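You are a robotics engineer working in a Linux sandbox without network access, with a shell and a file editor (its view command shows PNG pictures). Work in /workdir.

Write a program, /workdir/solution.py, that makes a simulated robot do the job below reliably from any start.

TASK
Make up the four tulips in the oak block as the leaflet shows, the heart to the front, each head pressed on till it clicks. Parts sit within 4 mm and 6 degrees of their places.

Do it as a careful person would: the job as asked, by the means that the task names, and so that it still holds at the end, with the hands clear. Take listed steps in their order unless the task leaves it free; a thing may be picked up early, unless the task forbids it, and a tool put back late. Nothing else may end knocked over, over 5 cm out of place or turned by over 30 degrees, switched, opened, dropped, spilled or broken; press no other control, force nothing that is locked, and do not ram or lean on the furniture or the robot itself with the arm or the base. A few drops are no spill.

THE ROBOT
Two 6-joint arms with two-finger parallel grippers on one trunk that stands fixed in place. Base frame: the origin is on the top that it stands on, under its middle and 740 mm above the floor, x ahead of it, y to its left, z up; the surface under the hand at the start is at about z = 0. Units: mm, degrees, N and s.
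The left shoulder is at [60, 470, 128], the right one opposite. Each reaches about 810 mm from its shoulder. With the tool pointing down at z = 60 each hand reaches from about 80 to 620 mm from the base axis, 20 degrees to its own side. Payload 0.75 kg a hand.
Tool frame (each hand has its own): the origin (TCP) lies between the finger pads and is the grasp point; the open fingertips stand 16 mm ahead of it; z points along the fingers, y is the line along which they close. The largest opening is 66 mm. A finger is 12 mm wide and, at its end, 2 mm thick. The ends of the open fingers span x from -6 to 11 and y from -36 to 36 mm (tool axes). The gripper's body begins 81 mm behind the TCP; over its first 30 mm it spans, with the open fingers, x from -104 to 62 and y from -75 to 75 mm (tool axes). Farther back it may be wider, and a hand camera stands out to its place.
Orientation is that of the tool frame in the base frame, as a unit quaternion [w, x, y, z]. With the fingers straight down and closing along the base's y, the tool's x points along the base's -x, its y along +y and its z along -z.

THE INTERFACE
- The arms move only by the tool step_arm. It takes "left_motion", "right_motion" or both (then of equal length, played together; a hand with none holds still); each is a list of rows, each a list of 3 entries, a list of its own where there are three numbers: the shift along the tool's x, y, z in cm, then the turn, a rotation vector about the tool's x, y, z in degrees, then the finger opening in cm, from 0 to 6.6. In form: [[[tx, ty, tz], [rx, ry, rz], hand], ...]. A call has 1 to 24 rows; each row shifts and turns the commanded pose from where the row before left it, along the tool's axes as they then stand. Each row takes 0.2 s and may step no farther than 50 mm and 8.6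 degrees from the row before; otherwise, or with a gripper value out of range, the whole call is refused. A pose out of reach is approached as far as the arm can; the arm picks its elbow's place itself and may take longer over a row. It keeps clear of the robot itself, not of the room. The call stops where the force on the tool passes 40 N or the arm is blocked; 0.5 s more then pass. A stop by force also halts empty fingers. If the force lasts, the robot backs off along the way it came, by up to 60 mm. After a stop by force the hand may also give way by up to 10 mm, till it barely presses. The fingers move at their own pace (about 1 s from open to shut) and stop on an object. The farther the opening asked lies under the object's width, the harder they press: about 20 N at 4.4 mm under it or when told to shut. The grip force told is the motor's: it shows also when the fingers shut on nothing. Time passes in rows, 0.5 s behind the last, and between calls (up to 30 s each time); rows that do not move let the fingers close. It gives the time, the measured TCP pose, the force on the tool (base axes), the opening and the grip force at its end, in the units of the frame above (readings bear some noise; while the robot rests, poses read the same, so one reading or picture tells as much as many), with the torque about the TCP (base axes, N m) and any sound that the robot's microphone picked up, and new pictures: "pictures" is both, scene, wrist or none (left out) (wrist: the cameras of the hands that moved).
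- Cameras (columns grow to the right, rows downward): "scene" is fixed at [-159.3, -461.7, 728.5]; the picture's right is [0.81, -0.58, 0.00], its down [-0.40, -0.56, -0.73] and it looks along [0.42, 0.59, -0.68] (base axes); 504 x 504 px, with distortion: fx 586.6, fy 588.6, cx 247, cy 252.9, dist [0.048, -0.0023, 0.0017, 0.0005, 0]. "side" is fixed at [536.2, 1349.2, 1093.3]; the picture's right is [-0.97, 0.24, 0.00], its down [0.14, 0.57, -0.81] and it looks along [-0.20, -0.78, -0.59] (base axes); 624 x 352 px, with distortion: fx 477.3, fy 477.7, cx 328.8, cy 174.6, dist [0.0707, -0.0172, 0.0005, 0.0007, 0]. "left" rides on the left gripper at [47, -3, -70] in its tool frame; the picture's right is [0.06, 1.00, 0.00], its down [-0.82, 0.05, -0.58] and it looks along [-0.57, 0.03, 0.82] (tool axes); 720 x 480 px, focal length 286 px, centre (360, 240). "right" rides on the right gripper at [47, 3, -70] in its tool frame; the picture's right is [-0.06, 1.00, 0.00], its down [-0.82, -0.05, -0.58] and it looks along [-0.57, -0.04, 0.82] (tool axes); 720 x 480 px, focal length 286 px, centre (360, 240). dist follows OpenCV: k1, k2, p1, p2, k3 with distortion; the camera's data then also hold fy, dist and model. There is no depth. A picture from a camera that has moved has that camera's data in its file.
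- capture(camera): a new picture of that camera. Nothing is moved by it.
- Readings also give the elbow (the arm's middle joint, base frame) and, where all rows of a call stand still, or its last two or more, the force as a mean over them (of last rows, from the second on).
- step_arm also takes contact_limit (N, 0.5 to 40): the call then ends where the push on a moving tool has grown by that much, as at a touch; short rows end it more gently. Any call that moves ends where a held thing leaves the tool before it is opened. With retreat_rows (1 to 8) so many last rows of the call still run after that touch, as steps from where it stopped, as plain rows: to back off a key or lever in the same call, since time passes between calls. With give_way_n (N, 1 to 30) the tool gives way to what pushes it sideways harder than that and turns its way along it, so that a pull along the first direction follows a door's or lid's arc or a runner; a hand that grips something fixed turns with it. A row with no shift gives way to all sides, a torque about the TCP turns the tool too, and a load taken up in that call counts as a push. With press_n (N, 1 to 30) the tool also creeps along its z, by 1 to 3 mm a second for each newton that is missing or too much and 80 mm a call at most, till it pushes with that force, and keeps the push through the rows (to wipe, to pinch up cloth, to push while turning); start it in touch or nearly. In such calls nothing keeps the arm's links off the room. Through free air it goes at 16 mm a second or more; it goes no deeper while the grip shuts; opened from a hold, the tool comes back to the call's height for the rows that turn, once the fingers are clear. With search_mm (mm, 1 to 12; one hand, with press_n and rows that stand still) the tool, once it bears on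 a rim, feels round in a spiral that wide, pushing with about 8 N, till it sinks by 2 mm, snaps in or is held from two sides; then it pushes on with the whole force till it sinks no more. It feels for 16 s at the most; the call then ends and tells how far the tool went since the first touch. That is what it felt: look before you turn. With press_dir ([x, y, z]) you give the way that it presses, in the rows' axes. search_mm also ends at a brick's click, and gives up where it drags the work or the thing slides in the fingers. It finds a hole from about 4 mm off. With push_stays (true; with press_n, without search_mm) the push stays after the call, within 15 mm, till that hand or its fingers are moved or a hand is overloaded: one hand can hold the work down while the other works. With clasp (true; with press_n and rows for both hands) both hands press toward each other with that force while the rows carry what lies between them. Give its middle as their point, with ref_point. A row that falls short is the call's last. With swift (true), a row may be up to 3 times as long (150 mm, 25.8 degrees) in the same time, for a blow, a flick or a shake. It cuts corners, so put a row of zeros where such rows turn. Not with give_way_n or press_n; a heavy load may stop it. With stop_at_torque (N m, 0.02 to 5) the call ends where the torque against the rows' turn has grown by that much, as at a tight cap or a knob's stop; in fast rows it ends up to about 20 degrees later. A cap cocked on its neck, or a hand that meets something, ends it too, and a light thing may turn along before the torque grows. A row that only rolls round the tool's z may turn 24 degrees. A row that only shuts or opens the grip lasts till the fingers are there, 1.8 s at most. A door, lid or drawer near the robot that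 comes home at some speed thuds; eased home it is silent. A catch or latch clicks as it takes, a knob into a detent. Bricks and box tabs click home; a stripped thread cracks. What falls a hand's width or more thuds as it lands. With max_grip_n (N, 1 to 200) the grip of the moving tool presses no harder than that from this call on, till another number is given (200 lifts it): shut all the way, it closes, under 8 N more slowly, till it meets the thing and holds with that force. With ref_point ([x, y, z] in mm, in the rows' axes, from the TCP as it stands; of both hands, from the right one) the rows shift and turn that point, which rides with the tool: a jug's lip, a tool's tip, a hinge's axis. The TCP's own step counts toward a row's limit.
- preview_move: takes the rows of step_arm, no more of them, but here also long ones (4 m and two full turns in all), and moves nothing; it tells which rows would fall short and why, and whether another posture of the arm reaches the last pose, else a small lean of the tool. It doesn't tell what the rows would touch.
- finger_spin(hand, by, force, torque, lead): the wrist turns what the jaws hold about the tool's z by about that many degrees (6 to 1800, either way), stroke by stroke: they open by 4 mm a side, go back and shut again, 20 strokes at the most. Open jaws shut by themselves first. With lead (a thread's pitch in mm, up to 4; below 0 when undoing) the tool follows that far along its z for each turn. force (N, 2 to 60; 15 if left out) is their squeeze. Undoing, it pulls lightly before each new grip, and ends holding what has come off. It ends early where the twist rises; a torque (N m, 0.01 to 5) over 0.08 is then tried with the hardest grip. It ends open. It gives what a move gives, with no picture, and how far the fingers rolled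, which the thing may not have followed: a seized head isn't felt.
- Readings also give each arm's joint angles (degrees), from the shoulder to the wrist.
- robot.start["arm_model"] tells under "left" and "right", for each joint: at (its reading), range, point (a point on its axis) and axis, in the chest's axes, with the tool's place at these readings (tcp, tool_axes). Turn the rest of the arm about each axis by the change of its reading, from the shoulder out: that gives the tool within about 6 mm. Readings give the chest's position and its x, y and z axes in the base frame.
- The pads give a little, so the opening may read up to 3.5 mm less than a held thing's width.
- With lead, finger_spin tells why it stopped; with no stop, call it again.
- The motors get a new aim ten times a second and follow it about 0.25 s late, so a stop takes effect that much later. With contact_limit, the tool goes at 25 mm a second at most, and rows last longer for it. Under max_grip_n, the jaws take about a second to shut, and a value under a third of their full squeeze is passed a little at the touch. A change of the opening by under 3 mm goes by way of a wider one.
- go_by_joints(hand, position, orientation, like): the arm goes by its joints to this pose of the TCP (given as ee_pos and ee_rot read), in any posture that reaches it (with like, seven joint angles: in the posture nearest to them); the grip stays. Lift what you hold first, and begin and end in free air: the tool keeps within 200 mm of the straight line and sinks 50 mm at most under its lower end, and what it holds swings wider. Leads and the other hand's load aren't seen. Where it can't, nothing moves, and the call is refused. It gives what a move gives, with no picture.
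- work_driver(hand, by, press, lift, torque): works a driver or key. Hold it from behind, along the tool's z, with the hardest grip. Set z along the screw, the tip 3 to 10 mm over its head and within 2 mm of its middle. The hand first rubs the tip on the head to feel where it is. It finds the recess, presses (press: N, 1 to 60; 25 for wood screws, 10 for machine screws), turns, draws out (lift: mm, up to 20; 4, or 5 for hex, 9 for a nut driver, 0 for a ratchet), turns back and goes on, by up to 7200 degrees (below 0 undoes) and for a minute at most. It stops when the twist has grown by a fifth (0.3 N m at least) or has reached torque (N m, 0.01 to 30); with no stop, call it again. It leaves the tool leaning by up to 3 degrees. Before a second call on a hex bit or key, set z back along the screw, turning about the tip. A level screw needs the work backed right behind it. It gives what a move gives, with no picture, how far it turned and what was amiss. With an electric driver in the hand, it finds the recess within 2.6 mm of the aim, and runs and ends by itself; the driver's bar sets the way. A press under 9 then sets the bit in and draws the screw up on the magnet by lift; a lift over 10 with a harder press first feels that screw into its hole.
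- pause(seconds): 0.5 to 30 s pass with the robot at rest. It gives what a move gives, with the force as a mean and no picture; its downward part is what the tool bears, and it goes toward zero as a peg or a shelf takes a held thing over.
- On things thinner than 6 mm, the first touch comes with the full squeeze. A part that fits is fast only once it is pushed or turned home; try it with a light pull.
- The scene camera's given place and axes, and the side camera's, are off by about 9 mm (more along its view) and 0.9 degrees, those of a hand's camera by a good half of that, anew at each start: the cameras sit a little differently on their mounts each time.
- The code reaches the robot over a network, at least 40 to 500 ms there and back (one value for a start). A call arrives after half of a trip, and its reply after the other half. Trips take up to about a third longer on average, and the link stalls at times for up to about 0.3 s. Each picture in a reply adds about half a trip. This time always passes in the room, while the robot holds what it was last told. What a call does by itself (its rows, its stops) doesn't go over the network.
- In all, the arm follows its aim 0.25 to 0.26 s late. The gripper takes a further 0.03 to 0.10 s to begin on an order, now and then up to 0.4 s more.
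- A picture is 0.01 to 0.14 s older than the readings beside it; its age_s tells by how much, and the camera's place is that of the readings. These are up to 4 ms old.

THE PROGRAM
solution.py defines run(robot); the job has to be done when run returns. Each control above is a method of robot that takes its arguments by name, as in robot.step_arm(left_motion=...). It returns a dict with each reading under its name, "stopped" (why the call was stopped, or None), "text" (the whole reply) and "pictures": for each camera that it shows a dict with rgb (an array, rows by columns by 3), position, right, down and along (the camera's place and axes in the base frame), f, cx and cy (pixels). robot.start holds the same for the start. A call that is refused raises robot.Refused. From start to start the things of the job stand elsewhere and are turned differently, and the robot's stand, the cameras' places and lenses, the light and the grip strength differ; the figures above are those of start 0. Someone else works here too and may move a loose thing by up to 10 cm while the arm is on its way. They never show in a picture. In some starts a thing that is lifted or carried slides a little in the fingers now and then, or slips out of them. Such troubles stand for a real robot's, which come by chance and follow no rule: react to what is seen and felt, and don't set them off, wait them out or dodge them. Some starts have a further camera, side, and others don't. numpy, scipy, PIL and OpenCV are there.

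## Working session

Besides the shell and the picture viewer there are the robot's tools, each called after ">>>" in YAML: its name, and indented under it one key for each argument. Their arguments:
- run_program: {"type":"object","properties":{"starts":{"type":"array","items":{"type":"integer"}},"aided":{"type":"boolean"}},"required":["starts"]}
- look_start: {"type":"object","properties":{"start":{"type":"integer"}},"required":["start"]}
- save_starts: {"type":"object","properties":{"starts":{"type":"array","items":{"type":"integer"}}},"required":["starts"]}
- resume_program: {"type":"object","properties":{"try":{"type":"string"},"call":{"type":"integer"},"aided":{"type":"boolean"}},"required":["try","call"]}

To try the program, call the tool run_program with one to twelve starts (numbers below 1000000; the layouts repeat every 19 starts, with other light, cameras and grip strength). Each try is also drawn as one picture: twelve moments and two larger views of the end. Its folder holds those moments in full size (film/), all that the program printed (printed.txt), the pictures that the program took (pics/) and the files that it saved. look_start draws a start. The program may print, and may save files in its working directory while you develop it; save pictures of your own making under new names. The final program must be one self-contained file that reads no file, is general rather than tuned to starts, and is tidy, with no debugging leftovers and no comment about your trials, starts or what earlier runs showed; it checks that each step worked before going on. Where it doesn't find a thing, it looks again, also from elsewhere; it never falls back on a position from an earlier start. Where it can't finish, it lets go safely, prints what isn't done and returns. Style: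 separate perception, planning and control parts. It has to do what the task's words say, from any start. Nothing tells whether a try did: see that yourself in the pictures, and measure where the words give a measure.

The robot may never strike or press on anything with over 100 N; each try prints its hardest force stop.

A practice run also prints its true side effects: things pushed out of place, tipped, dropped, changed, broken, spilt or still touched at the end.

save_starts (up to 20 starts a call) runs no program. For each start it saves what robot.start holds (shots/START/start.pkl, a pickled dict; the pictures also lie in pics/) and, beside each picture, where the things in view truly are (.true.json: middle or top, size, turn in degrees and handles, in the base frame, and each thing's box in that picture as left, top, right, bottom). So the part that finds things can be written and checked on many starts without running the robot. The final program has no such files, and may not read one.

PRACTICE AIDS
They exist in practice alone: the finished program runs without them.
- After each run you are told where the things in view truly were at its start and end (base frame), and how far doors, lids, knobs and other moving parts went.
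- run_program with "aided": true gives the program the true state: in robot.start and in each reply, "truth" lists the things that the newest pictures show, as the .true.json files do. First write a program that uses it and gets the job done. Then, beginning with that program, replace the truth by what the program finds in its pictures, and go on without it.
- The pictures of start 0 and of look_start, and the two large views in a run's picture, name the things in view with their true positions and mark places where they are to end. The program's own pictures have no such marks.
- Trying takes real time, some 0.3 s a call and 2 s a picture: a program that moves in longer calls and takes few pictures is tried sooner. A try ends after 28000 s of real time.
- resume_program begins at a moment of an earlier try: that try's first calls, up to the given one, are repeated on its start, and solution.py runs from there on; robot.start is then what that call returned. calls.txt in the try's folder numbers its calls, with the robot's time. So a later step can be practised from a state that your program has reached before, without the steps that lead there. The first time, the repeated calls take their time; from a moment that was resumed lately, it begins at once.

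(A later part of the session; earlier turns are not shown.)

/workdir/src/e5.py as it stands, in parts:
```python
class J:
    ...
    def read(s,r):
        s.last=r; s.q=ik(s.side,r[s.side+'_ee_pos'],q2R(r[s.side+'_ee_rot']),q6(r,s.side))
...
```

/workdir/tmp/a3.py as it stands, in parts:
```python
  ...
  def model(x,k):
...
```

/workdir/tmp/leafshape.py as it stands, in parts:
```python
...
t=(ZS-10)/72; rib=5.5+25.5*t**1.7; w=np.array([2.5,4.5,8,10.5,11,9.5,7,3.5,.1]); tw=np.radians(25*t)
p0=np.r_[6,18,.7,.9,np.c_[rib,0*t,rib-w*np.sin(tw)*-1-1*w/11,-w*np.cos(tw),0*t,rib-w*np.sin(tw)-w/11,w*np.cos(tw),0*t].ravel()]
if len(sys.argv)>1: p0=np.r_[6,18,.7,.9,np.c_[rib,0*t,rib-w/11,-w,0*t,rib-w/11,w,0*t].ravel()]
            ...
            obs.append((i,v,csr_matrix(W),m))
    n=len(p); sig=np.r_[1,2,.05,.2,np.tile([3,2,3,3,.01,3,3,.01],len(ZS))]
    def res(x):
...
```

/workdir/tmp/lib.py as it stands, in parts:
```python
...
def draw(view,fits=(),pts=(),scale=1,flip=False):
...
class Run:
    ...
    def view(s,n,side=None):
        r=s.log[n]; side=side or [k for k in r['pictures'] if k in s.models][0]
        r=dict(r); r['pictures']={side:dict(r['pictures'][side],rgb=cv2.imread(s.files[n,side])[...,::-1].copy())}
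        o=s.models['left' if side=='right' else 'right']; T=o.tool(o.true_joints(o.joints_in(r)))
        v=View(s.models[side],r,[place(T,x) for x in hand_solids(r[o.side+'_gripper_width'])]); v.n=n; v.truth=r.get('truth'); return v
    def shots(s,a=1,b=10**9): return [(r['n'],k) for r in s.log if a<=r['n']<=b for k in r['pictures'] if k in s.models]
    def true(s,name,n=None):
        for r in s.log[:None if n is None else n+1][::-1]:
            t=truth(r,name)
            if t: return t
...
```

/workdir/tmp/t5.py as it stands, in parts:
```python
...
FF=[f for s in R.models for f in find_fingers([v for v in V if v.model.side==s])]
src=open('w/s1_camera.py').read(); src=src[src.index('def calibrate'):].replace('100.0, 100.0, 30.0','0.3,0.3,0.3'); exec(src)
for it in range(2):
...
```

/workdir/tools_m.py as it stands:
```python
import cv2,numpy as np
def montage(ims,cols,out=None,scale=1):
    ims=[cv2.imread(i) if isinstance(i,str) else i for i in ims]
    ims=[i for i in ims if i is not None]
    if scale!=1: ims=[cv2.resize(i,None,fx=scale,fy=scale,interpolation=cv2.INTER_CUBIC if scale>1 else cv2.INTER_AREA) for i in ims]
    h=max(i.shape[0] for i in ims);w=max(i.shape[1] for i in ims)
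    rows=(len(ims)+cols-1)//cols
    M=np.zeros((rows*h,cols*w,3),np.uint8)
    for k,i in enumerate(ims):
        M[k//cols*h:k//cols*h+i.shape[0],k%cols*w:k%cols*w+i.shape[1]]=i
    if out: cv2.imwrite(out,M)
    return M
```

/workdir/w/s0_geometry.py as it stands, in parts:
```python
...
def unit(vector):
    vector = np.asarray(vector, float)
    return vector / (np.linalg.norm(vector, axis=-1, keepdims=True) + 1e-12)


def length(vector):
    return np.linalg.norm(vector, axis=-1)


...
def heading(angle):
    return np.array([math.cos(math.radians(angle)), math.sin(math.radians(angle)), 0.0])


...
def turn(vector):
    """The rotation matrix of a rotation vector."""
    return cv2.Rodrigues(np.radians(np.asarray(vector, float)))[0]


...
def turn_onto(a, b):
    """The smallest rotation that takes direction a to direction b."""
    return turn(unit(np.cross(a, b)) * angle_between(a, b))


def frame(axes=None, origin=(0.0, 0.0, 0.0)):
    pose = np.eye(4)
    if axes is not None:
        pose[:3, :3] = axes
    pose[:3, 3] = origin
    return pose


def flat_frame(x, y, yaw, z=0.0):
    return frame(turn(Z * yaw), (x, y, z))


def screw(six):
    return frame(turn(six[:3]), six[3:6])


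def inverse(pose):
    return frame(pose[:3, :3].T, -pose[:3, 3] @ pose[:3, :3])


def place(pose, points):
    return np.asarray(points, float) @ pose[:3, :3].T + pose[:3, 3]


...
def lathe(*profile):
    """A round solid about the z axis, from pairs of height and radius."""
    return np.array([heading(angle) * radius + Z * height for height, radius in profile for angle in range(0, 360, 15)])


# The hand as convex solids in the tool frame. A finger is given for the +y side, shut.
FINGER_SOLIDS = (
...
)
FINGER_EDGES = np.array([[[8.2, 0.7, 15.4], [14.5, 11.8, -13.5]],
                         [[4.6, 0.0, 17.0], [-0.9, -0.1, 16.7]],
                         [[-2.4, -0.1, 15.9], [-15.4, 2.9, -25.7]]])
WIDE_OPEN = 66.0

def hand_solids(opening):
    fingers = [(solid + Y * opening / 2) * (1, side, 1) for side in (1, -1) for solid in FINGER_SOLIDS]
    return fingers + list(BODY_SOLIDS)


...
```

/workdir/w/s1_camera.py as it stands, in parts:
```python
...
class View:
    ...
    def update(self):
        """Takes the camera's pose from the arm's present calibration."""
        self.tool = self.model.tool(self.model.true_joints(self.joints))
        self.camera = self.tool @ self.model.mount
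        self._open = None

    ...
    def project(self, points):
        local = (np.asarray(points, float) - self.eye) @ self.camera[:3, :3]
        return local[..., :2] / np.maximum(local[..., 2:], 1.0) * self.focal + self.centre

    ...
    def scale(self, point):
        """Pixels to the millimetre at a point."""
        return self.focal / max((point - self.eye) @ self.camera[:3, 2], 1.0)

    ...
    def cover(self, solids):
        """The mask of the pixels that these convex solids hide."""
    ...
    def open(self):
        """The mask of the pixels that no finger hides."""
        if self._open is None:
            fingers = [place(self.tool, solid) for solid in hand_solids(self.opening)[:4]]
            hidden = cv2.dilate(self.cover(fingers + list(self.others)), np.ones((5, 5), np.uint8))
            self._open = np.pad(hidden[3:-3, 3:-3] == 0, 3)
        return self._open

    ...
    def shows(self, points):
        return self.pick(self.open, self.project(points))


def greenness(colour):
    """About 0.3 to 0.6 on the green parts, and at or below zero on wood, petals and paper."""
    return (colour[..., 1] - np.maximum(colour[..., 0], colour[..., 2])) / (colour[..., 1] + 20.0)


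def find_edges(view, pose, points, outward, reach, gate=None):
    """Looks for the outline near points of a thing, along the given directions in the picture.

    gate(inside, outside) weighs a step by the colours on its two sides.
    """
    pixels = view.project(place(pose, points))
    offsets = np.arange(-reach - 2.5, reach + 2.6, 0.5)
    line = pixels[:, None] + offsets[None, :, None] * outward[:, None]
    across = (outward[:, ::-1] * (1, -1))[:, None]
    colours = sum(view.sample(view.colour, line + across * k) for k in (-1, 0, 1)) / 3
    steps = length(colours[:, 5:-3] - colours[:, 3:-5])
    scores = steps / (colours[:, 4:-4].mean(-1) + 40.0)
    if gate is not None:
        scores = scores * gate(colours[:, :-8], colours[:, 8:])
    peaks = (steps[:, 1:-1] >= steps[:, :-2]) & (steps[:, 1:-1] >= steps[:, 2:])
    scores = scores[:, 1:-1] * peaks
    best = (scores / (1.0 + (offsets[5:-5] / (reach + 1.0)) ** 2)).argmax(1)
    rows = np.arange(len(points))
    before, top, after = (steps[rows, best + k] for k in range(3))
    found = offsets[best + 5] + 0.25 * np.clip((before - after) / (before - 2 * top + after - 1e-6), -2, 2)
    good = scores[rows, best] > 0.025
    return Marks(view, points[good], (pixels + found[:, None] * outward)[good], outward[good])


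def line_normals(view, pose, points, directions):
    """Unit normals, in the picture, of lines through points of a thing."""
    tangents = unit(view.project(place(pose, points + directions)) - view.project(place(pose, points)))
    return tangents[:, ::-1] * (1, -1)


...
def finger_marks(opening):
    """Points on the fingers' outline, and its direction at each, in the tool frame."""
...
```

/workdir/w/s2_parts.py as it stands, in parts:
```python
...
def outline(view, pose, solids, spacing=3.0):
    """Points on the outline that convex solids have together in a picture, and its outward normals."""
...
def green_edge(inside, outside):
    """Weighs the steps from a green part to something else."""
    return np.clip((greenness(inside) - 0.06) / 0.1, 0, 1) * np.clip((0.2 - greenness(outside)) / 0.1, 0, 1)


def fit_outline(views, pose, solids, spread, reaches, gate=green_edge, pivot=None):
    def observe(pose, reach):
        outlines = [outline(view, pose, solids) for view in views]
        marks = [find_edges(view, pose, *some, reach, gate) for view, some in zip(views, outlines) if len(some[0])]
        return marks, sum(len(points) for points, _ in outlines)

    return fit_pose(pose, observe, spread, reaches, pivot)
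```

View /workdir/tmp/a.png

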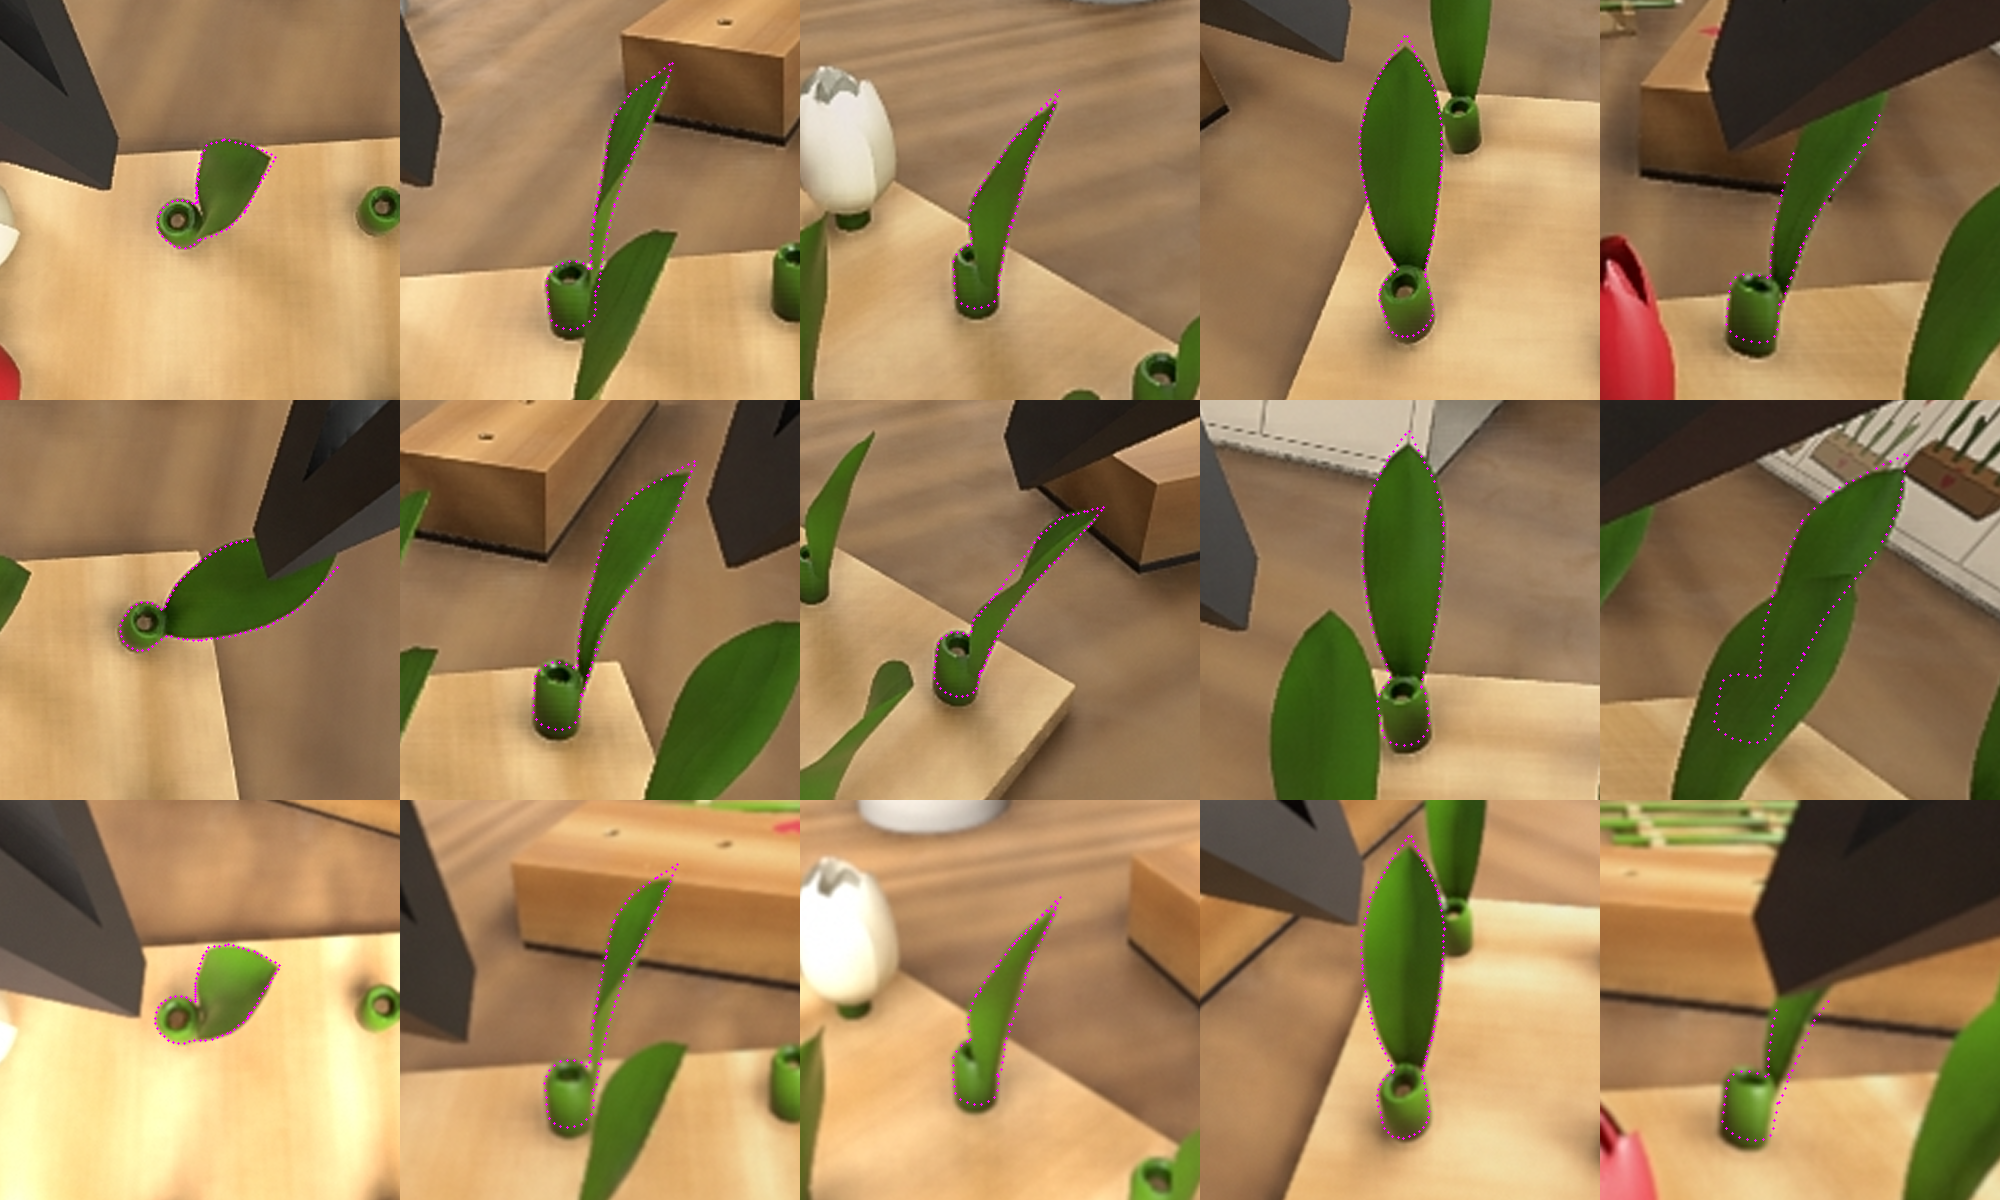

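```bash
cd /workdir; cat > tmp/t10.py <<'E'
exec(open('tmp/lib.py').read())
R=Run('010_start12'); tb=R.true('oak block'); D=R.block@inverse(flat_frame(*tb['centre'][:2],tb['yaw']))
V=[R.view(n[0]) for n in R.notes if n[1]=='shot' and n[2] in('top','obl') and n[4]]
t=[t for t in R.log[0]['truth'] if t['name']=='tulip leaf'][0]
T=D@flat_frame(*t['centre'][:2],t['yaw']+90,10.3)@frame(turn(Y*3),(-14.5,0,0))
col=[lathe((0,6),(18,6))]; ims=[]
for v in V:
    if v.scale(T[:3,3])<1.1 or not v.shows(place(T,Z*10)): continue
    P,N=outline(v,T,col); m=find_edges(v,T,P,N,6,green_edge); c=place(T,(0,0,9)); q=v.project(c); h=20*v.scale(c); k=200/h
    im=cv2.warpAffine(v.rgb[...,::-1].copy(),np.array([[-k,0,200+q[0]*k],[0,-k,200+q[1]*k]]),(400,400),flags=cv2.INTER_CUBIC)
    for u in v.project(place(T,P)): cv2.circle(im,tuple(np.round(200-(u-q)*k).astype(int)),2,(255,0,255),-1)
    for u in m.pixels: cv2.circle(im,tuple(np.round(200-(u-q)*k).astype(int)),2,(255,255,0),-1)
    ims.append(im)
montage(ims[:5],5,'tmp/a.png',1)
E
python3 tmp/t10.py
```

```text
(no output)
```

View /workdir/tmp/a.png

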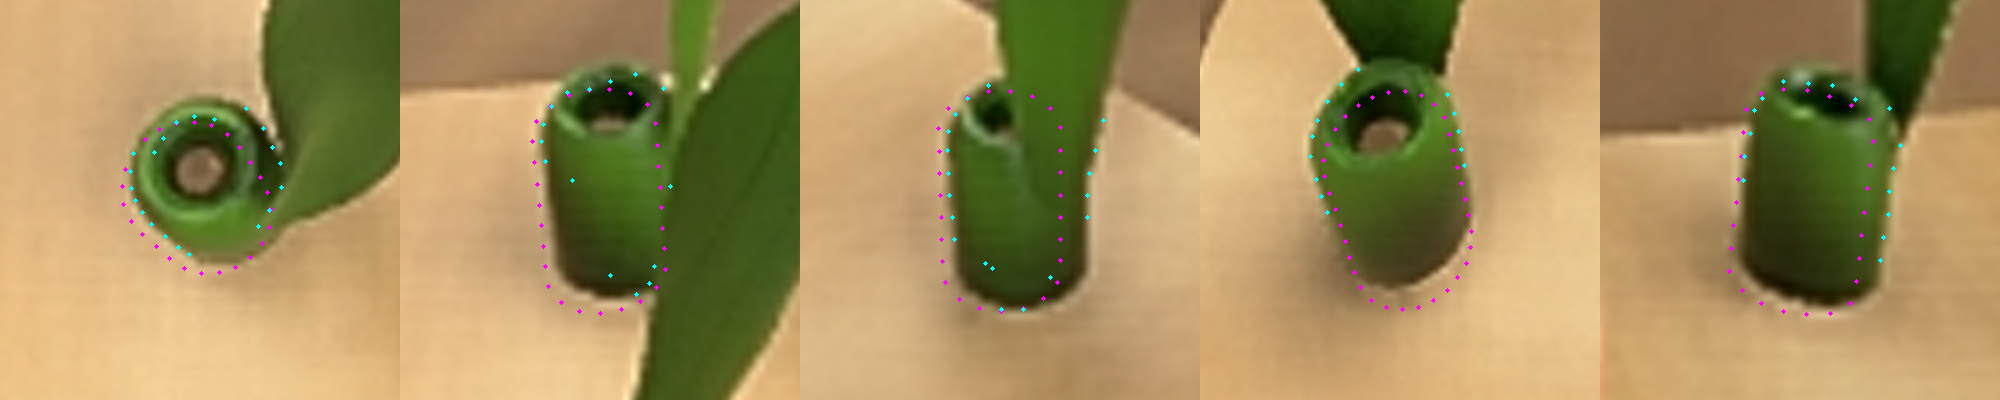

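```bash
cd /workdir; cat > tmp/t11.py <<'E'
exec(open('tmp/lib.py').read())
def g2(c): return (c[...,1]-np.maximum(.9*c[...,0],1.15*c[...,2]))/(c[...,1]+20)-np.clip((c[...,0]-170)/600,0,1)
ims=[]
for st in (12,8,3,5,7,9,10,11):
    R=Run('010_start%d'%st); V=[R.view(n[0]) for n in R.notes if n[1]=='shot' and n[2] in('obl',) and n[4]]
    v=V[0]; g=g2(v.colour); im=draw(v)
    o=np.zeros_like(im); o[g>-.04]=(120,0,0); o[g>.03]=(0,0,255); o[g>.1]=(0,255,255); o[g>.2]=(0,255,0)
    ims+=[im[:220,130:630][::-1,::-1],o[:220,130:630][::-1,::-1]]
montage(ims,4,'tmp/a.png',1)
E
python3 tmp/t11.py
```

```text
(no output)
```

View /workdir/tmp/a.png

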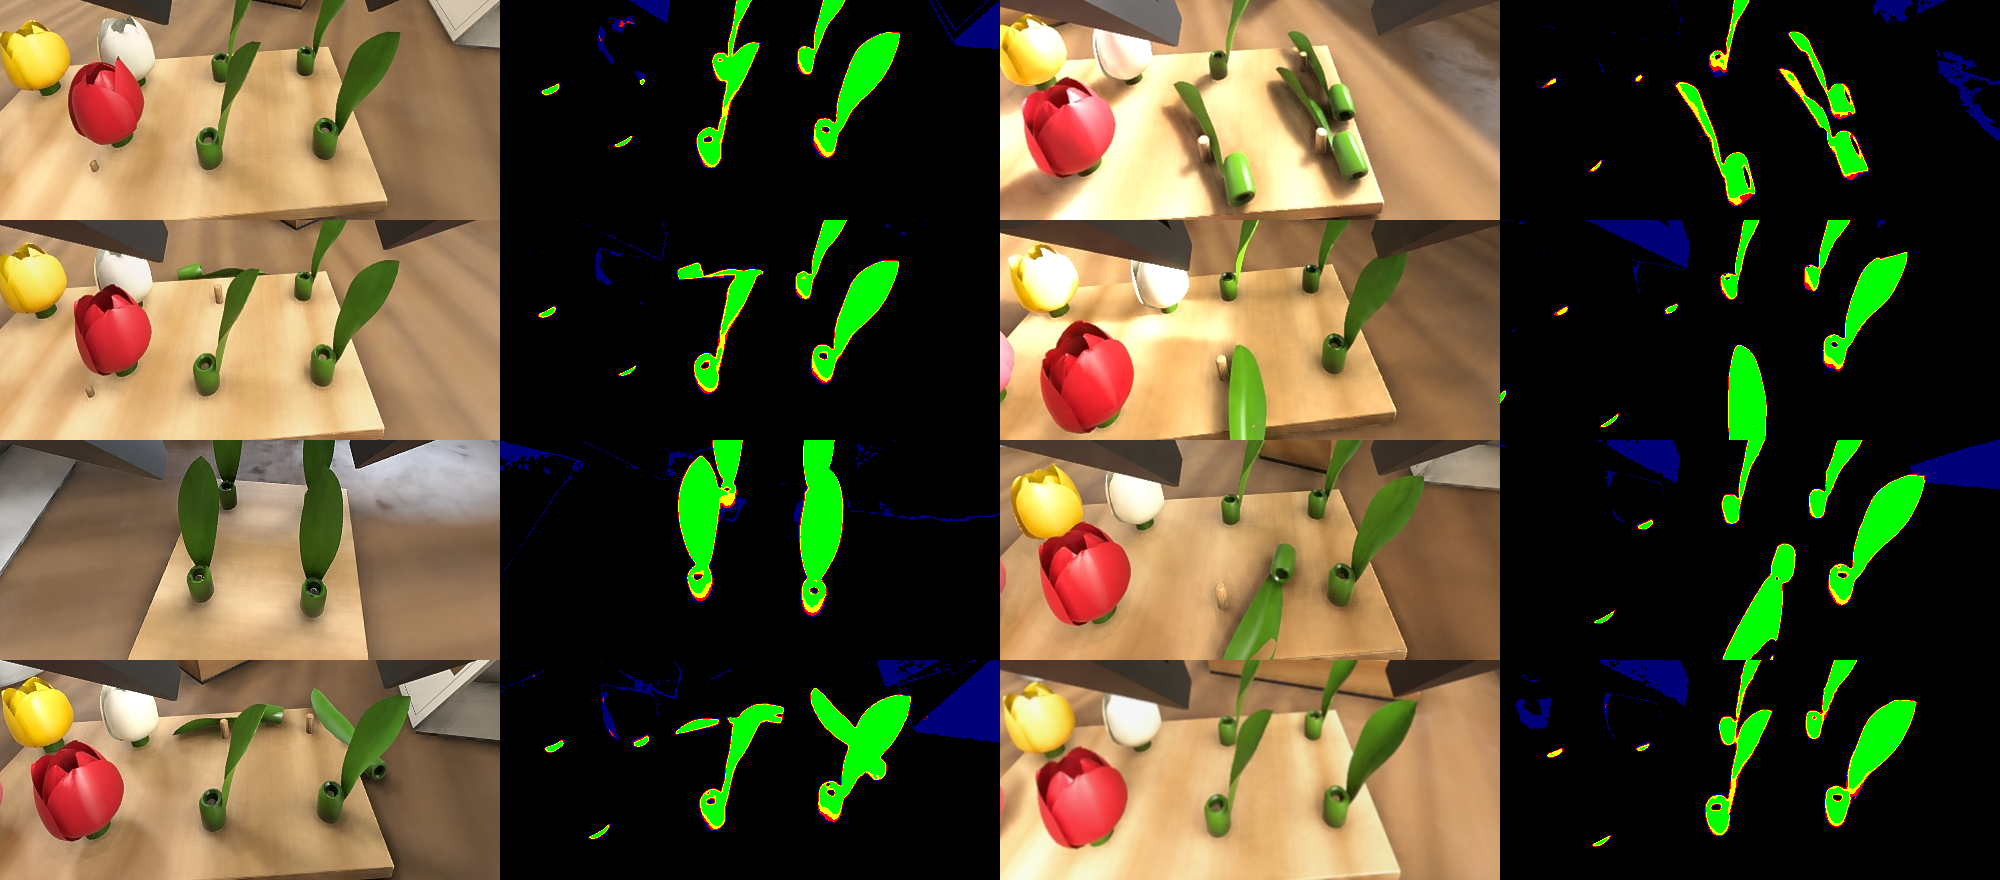

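```bash
cd /workdir; python3 - <<'E'
s=open('w/s1_camera.py').read()
a=s.index('def greenness'); b=s.index('def find_edges')
s=s[:a]+'''def greenness(colour):
    """About 0.1 to 0.5 on the green parts, and below zero on wood, petals and paper."""
    red, green, blue = np.moveaxis(colour, -1, 0)
    return (green - np.maximum(0.9 * red, 1.15 * blue)) / (green + 20.0) - np.clip((red - 170.0) / 600.0, 0, 1)


'''+s[b:]
open('w/s1_camera.py','w').write(s)
s=open('w/s2_parts.py').read()
s=s.replace("return np.clip((greenness(inside) - 0.06) / 0.1, 0, 1) * np.clip((0.2 - greenness(outside)) / 0.1, 0, 1)","return np.clip(greenness(inside) / 0.04, 0, 1) * np.clip((0.08 - greenness(outside)) / 0.06, 0, 1)")
open('w/s2_parts.py','w').write(s)
s=open('tmp/leafshape.py').read()
s=s.replace("p0=np.r_[6,18","p0=np.r_[6.7,19").replace("(-14.5,0,0)","(-13.5,0,0)").replace("sig=np.r_[1,2,.05,.2","sig=np.r_[1,2,.2,.2")
open('tmp/leafshape.py','w').write(s)
E
time python3 tmp/leafshape.py flat
```

```text
16
0 417 0.6117568447675361 [ 6.95 16.63  0.22  1.  ]
1 512 0.4604726513611926 [ 6.89 16.96 -0.12  1.04]
2 598 0.4228852678884567 [ 6.87 17.23 -0.04  1.07]
3 774 0.39223097877493673 [ 6.85 17.47 -0.06  1.09]
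4 848 0.3608731258791966 [ 6.83 17.63 -0.08  1.11]
5 824 0.35796950144621753 [ 6.83 17.68 -0.08  1.12]
6 821 0.356046954926181 [ 6.83 17.71 -0.07  1.12]
[[6.0, -3.4, 10.0, 7.4, -0.2, 10.0, 6.3, 3.8, 10.0], [6.6, -5.0, 19.0, 9.0, -0.2, 19.0, 6.3, 5.1, 19.0], [7.2, -7.7, 28.0, 10.7, -0.2, 28.0, 6.9, 7.6, 28.0], [8.2, -10.1, 39.0, 13.2, -0.2, 39.0, 8.8, 9.2, 39.0], [11.9, -11.6, 50.0, 16.6, -0.3, 50.0, 11.0, 10.0, 50.0], [17.7, -11.8, 60.0, 20.6, -0.4, 60.0, 12.9, 9.5, 60.0], [22.3, -10.5, 69.0, 24.4, -0.5, 69.0, 16.9, 8.2, 69.0], [26.0, -7.0, 76.0, 27.4, -0.5, 76.0, 23.1, 5.3, 76.0], [29.8, -0.5, 82.0, 29.8, -0.5, 82.0, 29.8, -0.5, 82.0]]
[ -6.9  -11.83  -0.11] [29.8   9.97 82.  ]
[np.float64(12.7), np.float64(13.0), np.float64(12.5), np.float64(13.0), np.float64(11.6), np.float64(11.2), np.float64(11.0), np.float64(11.0), np.float64(13.9), np.float64(13.8), np.float64(11.2), np.float64(11.0), np.float64(11.1), np.float64(12.7), np.float64(12.9), np.float64(12.8)]
[[-0.22 -0.25 -0.14 -0.36  0.11 -0.04  0.06  0.01  0.45  0.19  0.16  0.11  0.31 -0.12 -0.07 -0.04]
 [-0.29 -0.14 -0.28 -0.3   0.31  0.08 -0.02  0.04 -0.36 -0.11 -0.03 -0.12 -0.03 -0.04 -0.   -0.21]
 [ 0.02  0.02 -0.    0.05 -0.02  0.1  -0.06  0.12 -0.11 -0.06 -0.04 -0.04 -0.07  0.02  0.02  0.03]]
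real	0m39.431s
user	0m51.115s
sys	0m0.320s
```

View /workdir/tmp/a.png

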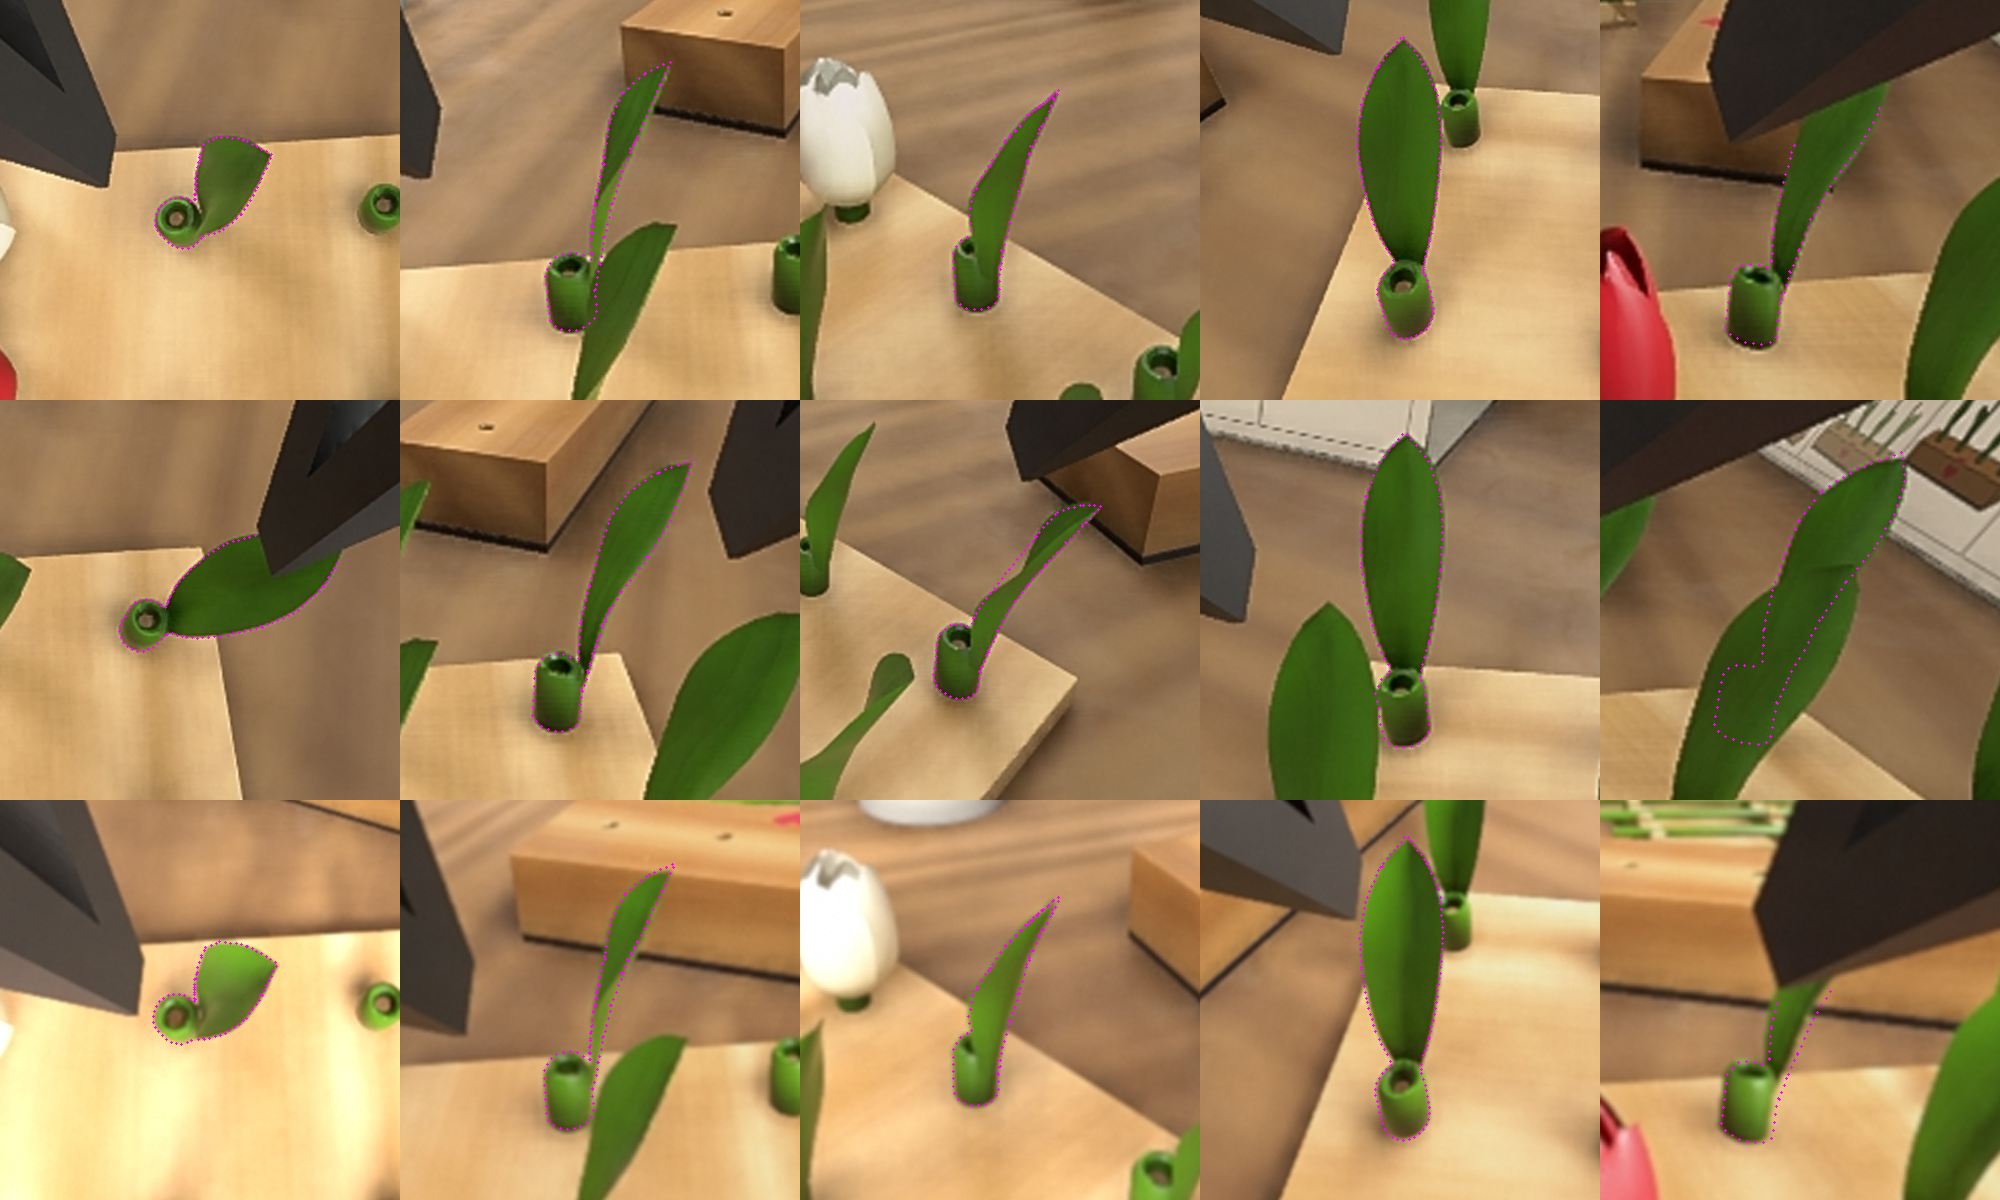

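```bash
cd /workdir; python3 - <<'E'
s=open('w/s0_geometry.py').read()
s=s.replace('''# The hand as convex solids''','''# A leaf stands on the origin and leans toward +x. Its blade: height, then x and y of rim, rib and rim.
COLLAR_RADIUS, COLLAR_HEIGHT = 6.8, 18.0
BLADE = np.array([[10, 6.0, -3.4, 7.4, -0.2, 6.3, 3.8], [19, 6.6, -5.0, 9.0, -0.2, 6.3, 5.1],
                  [28, 7.2, -7.7, 10.7, -0.2, 6.9, 7.6], [39, 8.2, -10.1, 13.2, -0.2, 8.8, 9.2],
                  [50, 11.9, -11.6, 16.6, -0.3, 11.0, 10.0], [60, 17.7, -11.8, 20.6, -0.4, 12.9, 9.5],
                  [69, 22.3, -10.5, 24.4, -0.5, 16.9, 8.2], [76, 26.0, -7.0, 27.4, -0.5, 23.1, 5.3],
                  [82, 29.8, -0.6, 29.9, -0.5, 29.8, -0.4]])
BLADE_SECTIONS = np.array([[(*row[k:k + 2], row[0]) for k in (1, 3, 5)] for row in BLADE])
LEAF_SOLIDS = [lathe((0, 6.6), (1, COLLAR_RADIUS), (15.6, COLLAR_RADIUS), (COLLAR_HEIGHT, 5.7))] + [
    np.vstack(pair) for pair in zip(BLADE_SECTIONS, BLADE_SECTIONS[1:])]

# The hand as convex solids''')
open('w/s0_geometry.py','w').write(s)
E
cat > tmp/fing2.py <<'E'
exec(open('tmp/lib.py').read())
from scipy.optimize import least_squares
cams=[]
for d in sorted(glob.glob('/workdir/runs/010_*')):
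    R=Run(d)
    for side in('left','right'):
        ns=[n[0] for n in R.notes if n[1]=='shot' and n[2]=='finger' and n[3]==side]; ns=[k[0] for k in R.shots(1,R.ncal) if k[1]==side][1:3]+ns
        cams.append([R.view(n,side) for n in ns])
E0=FINGER_EDGES.copy(); X0=np.array([c[0].model.errors[13:19] for c in cams]); print(X0.mean(0),X0.std(0))
def pts(E,o):
    global FINGER_EDGES
    FINGER_EDGES=E; return finger_marks(o)
Ec=E0.copy(); Xc=X0.copy(); gain=0
for it,reach in enumerate((6,4,3,2)):
    obs=[]
    for i,c in enumerate(cams):
        c[0].model.errors[13:19]=Xc[i]
        for v in c:
            v.update(); P,D=pts(Ec,v.opening); m=find_edges(v,v.tool,P,line_normals(v,v.tool,P,D),reach)
            idx=np.array([length(P-p).argmin() for p in m.points]); obs.append((i,v,idx,m))
    def res(x):
        E=x[:18].reshape(3,2,3); Xs=x[18:].reshape(-1,6); e=[]
        for i,v,idx,m in obs:
            q=place(inverse(v.model.told_mount@screw(Xs[i])),pts(E,v.opening)[0][idx]); e.append(((q[:,:2]/q[:,2:]*v.focal+v.centre-m.pixels)*m.normals).sum(1))
        e=np.concatenate(e)/max(.5,reach/5); e=np.sign(e)*np.sqrt(np.log1p(e**2))*.5
        slide=((E-E0)*unit(E0[:,1]-E0[:,0])[:,None]).sum(-1).ravel()
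        return np.r_[e,(E-E0).ravel()/4,slide/.3,(Xs/[.33,.33,.33,3.3,3.3,5.4]).ravel()]
    s=least_squares(res,np.r_[Ec.ravel(),Xc.ravel()],max_nfev=4,x_scale='jac'); Ec=s.x[:18].reshape(3,2,3); Xc=s.x[18:].reshape(-1,6)
    print(it,round(s.cost),np.median(np.abs(s.fun))*2*max(.5,reach/5),Xc.mean(0),Xc.std(0))
print(Ec.round(1).tolist()); print((Xc-X0).mean(0),(Xc-X0).std(0))
ims=[]
for i in(0,3):
  cams[i][0].model.errors[13:19]=Xc[i]
  for v in cams[i][1:]:
    v.update(); im=draw(v,pts=[place(v.tool,pts(Ec,v.opening)[0])])
    cs,_=cv2.findContours(v.cover([place(v.tool,s) for s in hand_solids(v.opening)[:4]]),cv2.RETR_LIST,cv2.CHAIN_APPROX_NONE); cv2.drawContours(im,cs,-1,(0,0,255),1); ims.append(im[130:])
montage(ims,2,'tmp/a.png',1.2)
E
time python3 tmp/fing2.py
```

```text
[ 0.1   0.02 -0.    1.15  0.19  1.19] [0.33 0.32 0.28 3.01 3.03 4.65]
0 185 0.20487606694122001 [-0.    0.01 -0.02  1.2  -0.02 -0.13] [0.15 0.17 0.24 3.06 3.16 4.72]
1 221 0.18277886129166532 [-0.    0.01 -0.02  1.2  -0.06  0.04] [0.21 0.22 0.26 3.07 3.17 4.73]
2 260 0.16779106939487795 [-0.    0.01 -0.02  1.22 -0.05  0.  ] [0.24 0.25 0.26 3.09 3.17 4.72]
3 289 0.1596746294437134 [-0.    0.   -0.02  1.22 -0.04 -0.  ] [0.26 0.27 0.26 3.1  3.17 4.72]
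[[[8.3, 1.6, 15.8], [14.0, 14.3, -12.7]], [[4.7, -0.0, 15.9], [-0.9, -0.1, 15.8]], [[-1.6, -0.1, 15.7], [-16.6, 4.1, -25.2]]]
[-0.11 -0.02 -0.02  0.08 -0.23 -1.2 ] [0.09 0.1  0.08 0.16 0.22 0.13]
real	0m59.215s
user	1m2.134s
sys	0m0.480s
```

View /workdir/tmp/a.png

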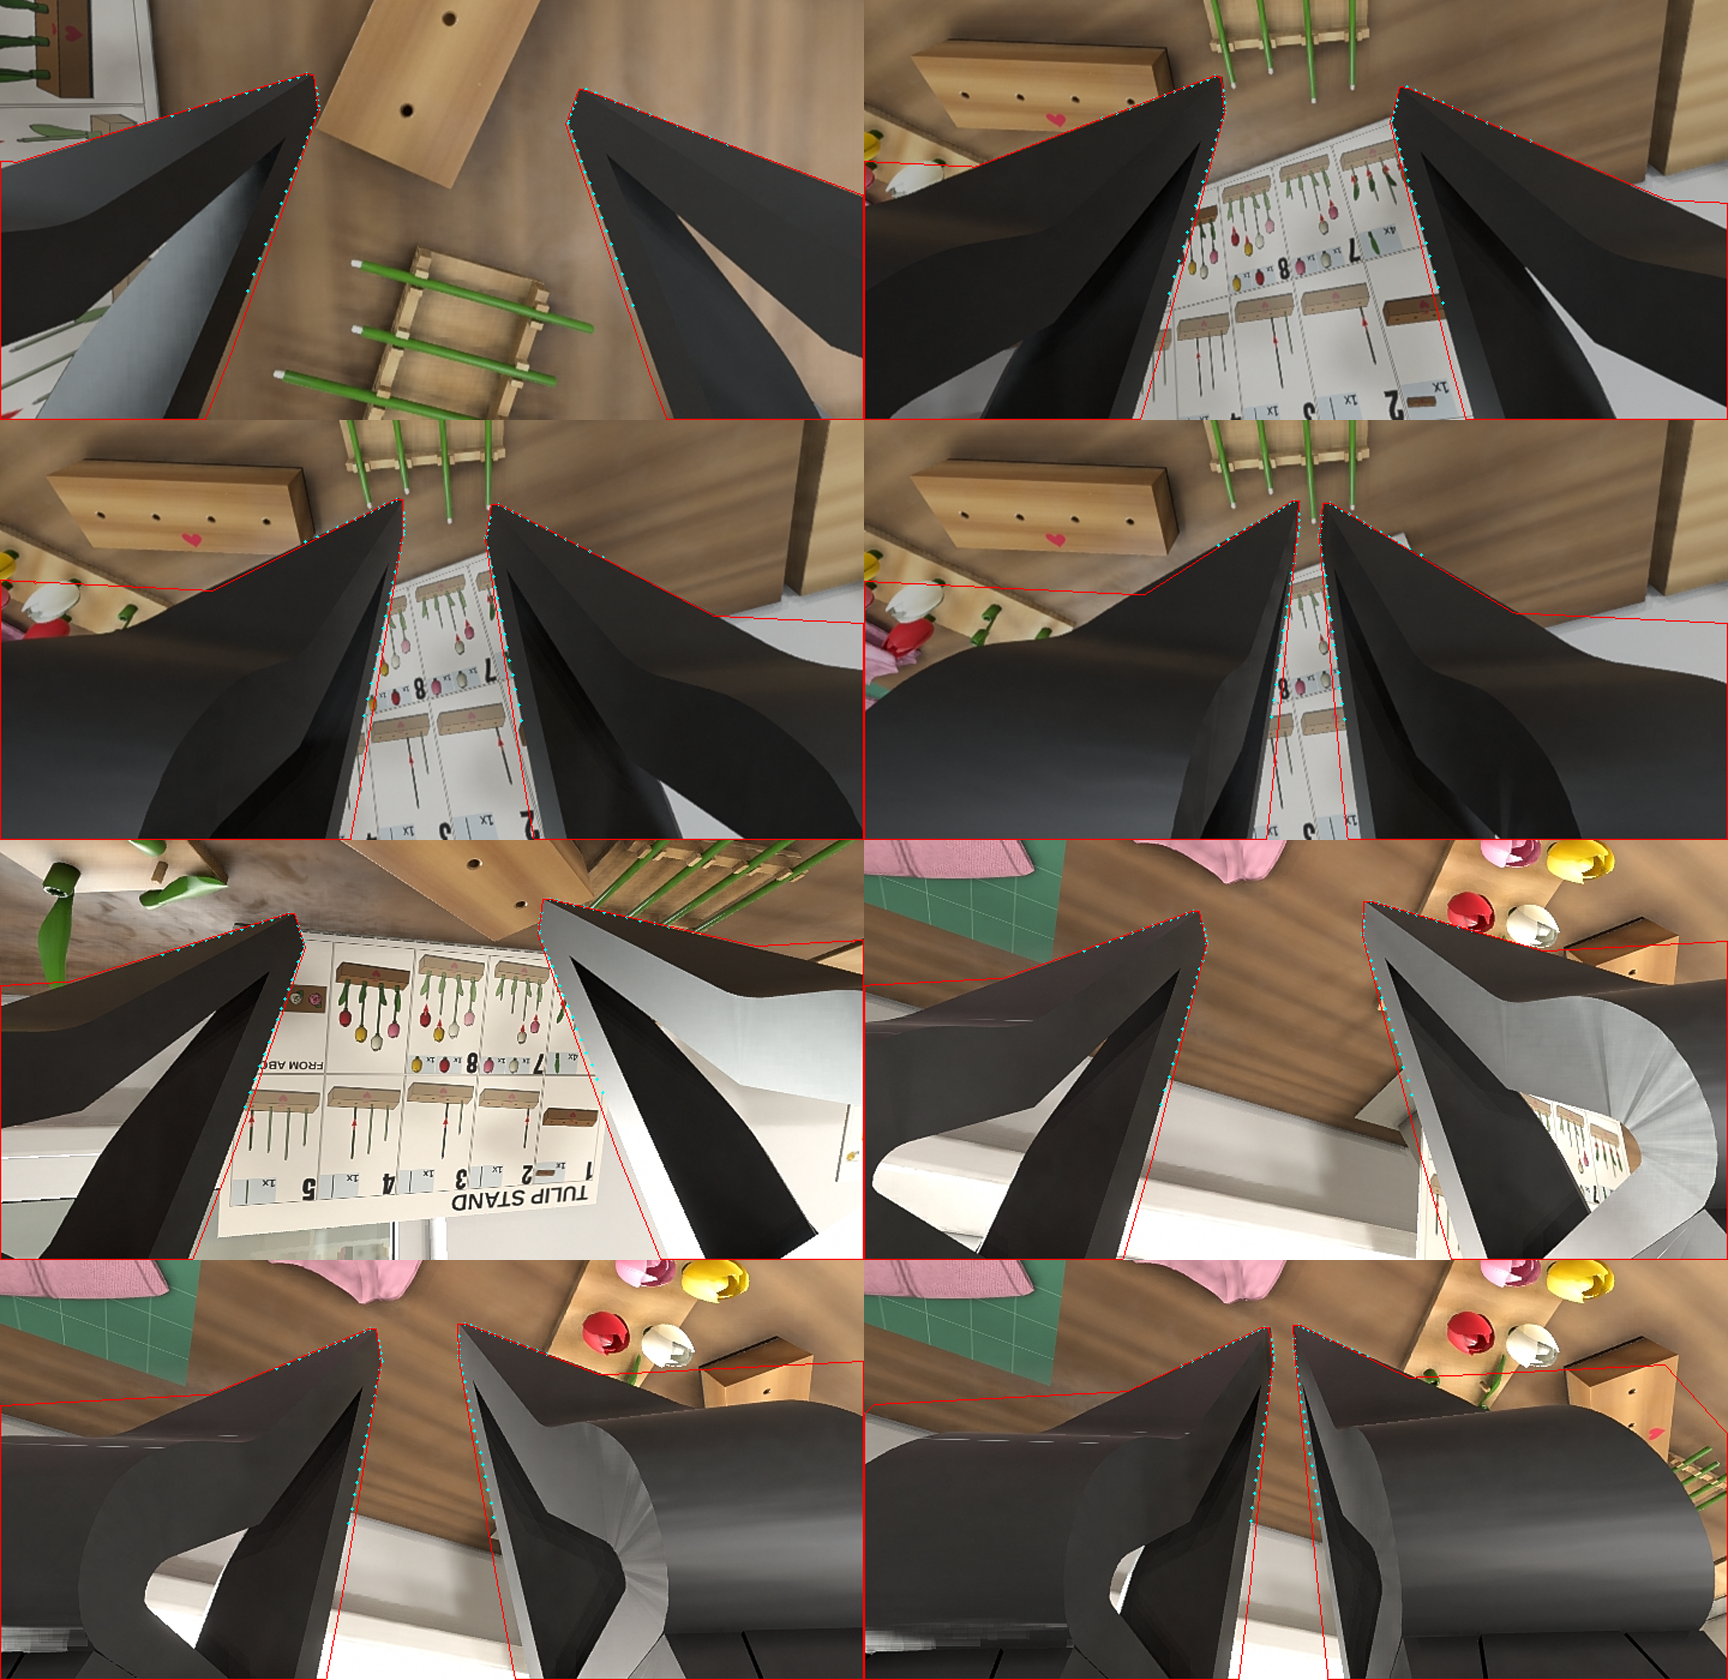

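```bash
cd /workdir; python3 - <<'E'
s=open('w/s0_geometry.py').read()
a=s.index('FINGER_EDGES ='); b=s.index('WIDE_OPEN =')
s=s[:a]+'''FINGER_EDGES = np.array([[[8.3, 1.6, 15.8], [14.0, 14.3, -12.7]],
                         [[4.7, 0.0, 15.9], [-0.9, -0.1, 15.8]],
                         [[-1.6, -0.1, 15.7], [-16.6, 4.1, -25.2]]])
'''+s[b:]
open('w/s0_geometry.py','w').write(s)
E
cat >> tmp/lib.py <<'E'
def zoom(v,c,mm,pts=(),marks=(),size=400):
    q=v.project(c); k=size/2/(mm*v.scale(c)); h=size/2
    im=cv2.warpAffine(v.rgb[...,::-1].copy(),np.array([[-k,0,h+q[0]*k],[0,-k,h+q[1]*k]]),(size,size),flags=cv2.INTER_CUBIC)
    for P in pts:
        for u in v.project(np.atleast_2d(P)): cv2.circle(im,tuple(np.round(np.clip(h-(u-q)*k,-9e3,9e3)).astype(int)),1,(255,0,255),-1)
    for m in marks:
        if m.view is v:
            for u in m.pixels: cv2.circle(im,tuple(np.round(h-(u-q)*k).astype(int)),1,(255,255,0),-1)
    return im
def outl(v,T,solids): return place(T,outline(v,T,solids)[0])
E
cat > tmp/t12.py <<'E'
exec(open('tmp/lib.py').read())
ims=[]
for st in (12,2):
    R=Run('010_start%d'%st); tb=R.true('oak block'); D=R.block@inverse(flat_frame(*tb['centre'][:2],tb['yaw']))
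    V=[R.view(n[0]) for n in R.notes if n[1]=='shot' and n[2]=='rest' and n[4]]
    t=R.true('longest stem'); d=heading(t['yaw']+90); T=D@frame(turn_onto(Z,d),t['centre']-d*105.5)
    S=[lathe((0,3),(203,3))]; f=fit_outline(V,T,S,[2,2,2,4,4,4],(8,4,2)); T=f.pose; print(f.support,T[:3,3])
    ims+=[zoom(V[0],place(T,Z*205),12,[outl(V[0],T,S),place(T,Z*211)]),zoom(V[0],place(T,Z*3),12,[outl(V[0],T,S)])]
    ims+=[zoom(V[1],place(T,Z*105),70,[outl(V[1],T,S)])]
    V=[R.view(n[0]) for n in R.notes if n[1]=='shot' and n[2]=='obl' and n[4]][-2:]
    t=R.true('pink tulip head'); T=D@flat_frame(*t['centre'][:2],0,10)
    S=[lathe((0,5),(8,5))]; f=fit_outline(V,T,S,[.1,.1,.1,4,4,3],(8,4,2)); T=f.pose; print(f.support,T[:3,3])
    H=[lathe((6,5),(9,11),(15,15),(24,17.3),(34,17.3),(46,14.5),(56,10))]
    ims+=[zoom(v,place(T,Z*28),40,[outl(v,T,S+H)]) for v in V]
montage(ims,5,'tmp/a.png',1)
E
python3 tmp/t12.py
```

```text
0.8197278911564626 [ 66.68 228.02  22.  ]
0.14285714285714285 [ 182.47 -345.35   11.29]
0.7647058823529411 [177.7  332.3   25.88]
0.23529411764705882 [ 284.81 -242.7     9.21]
```

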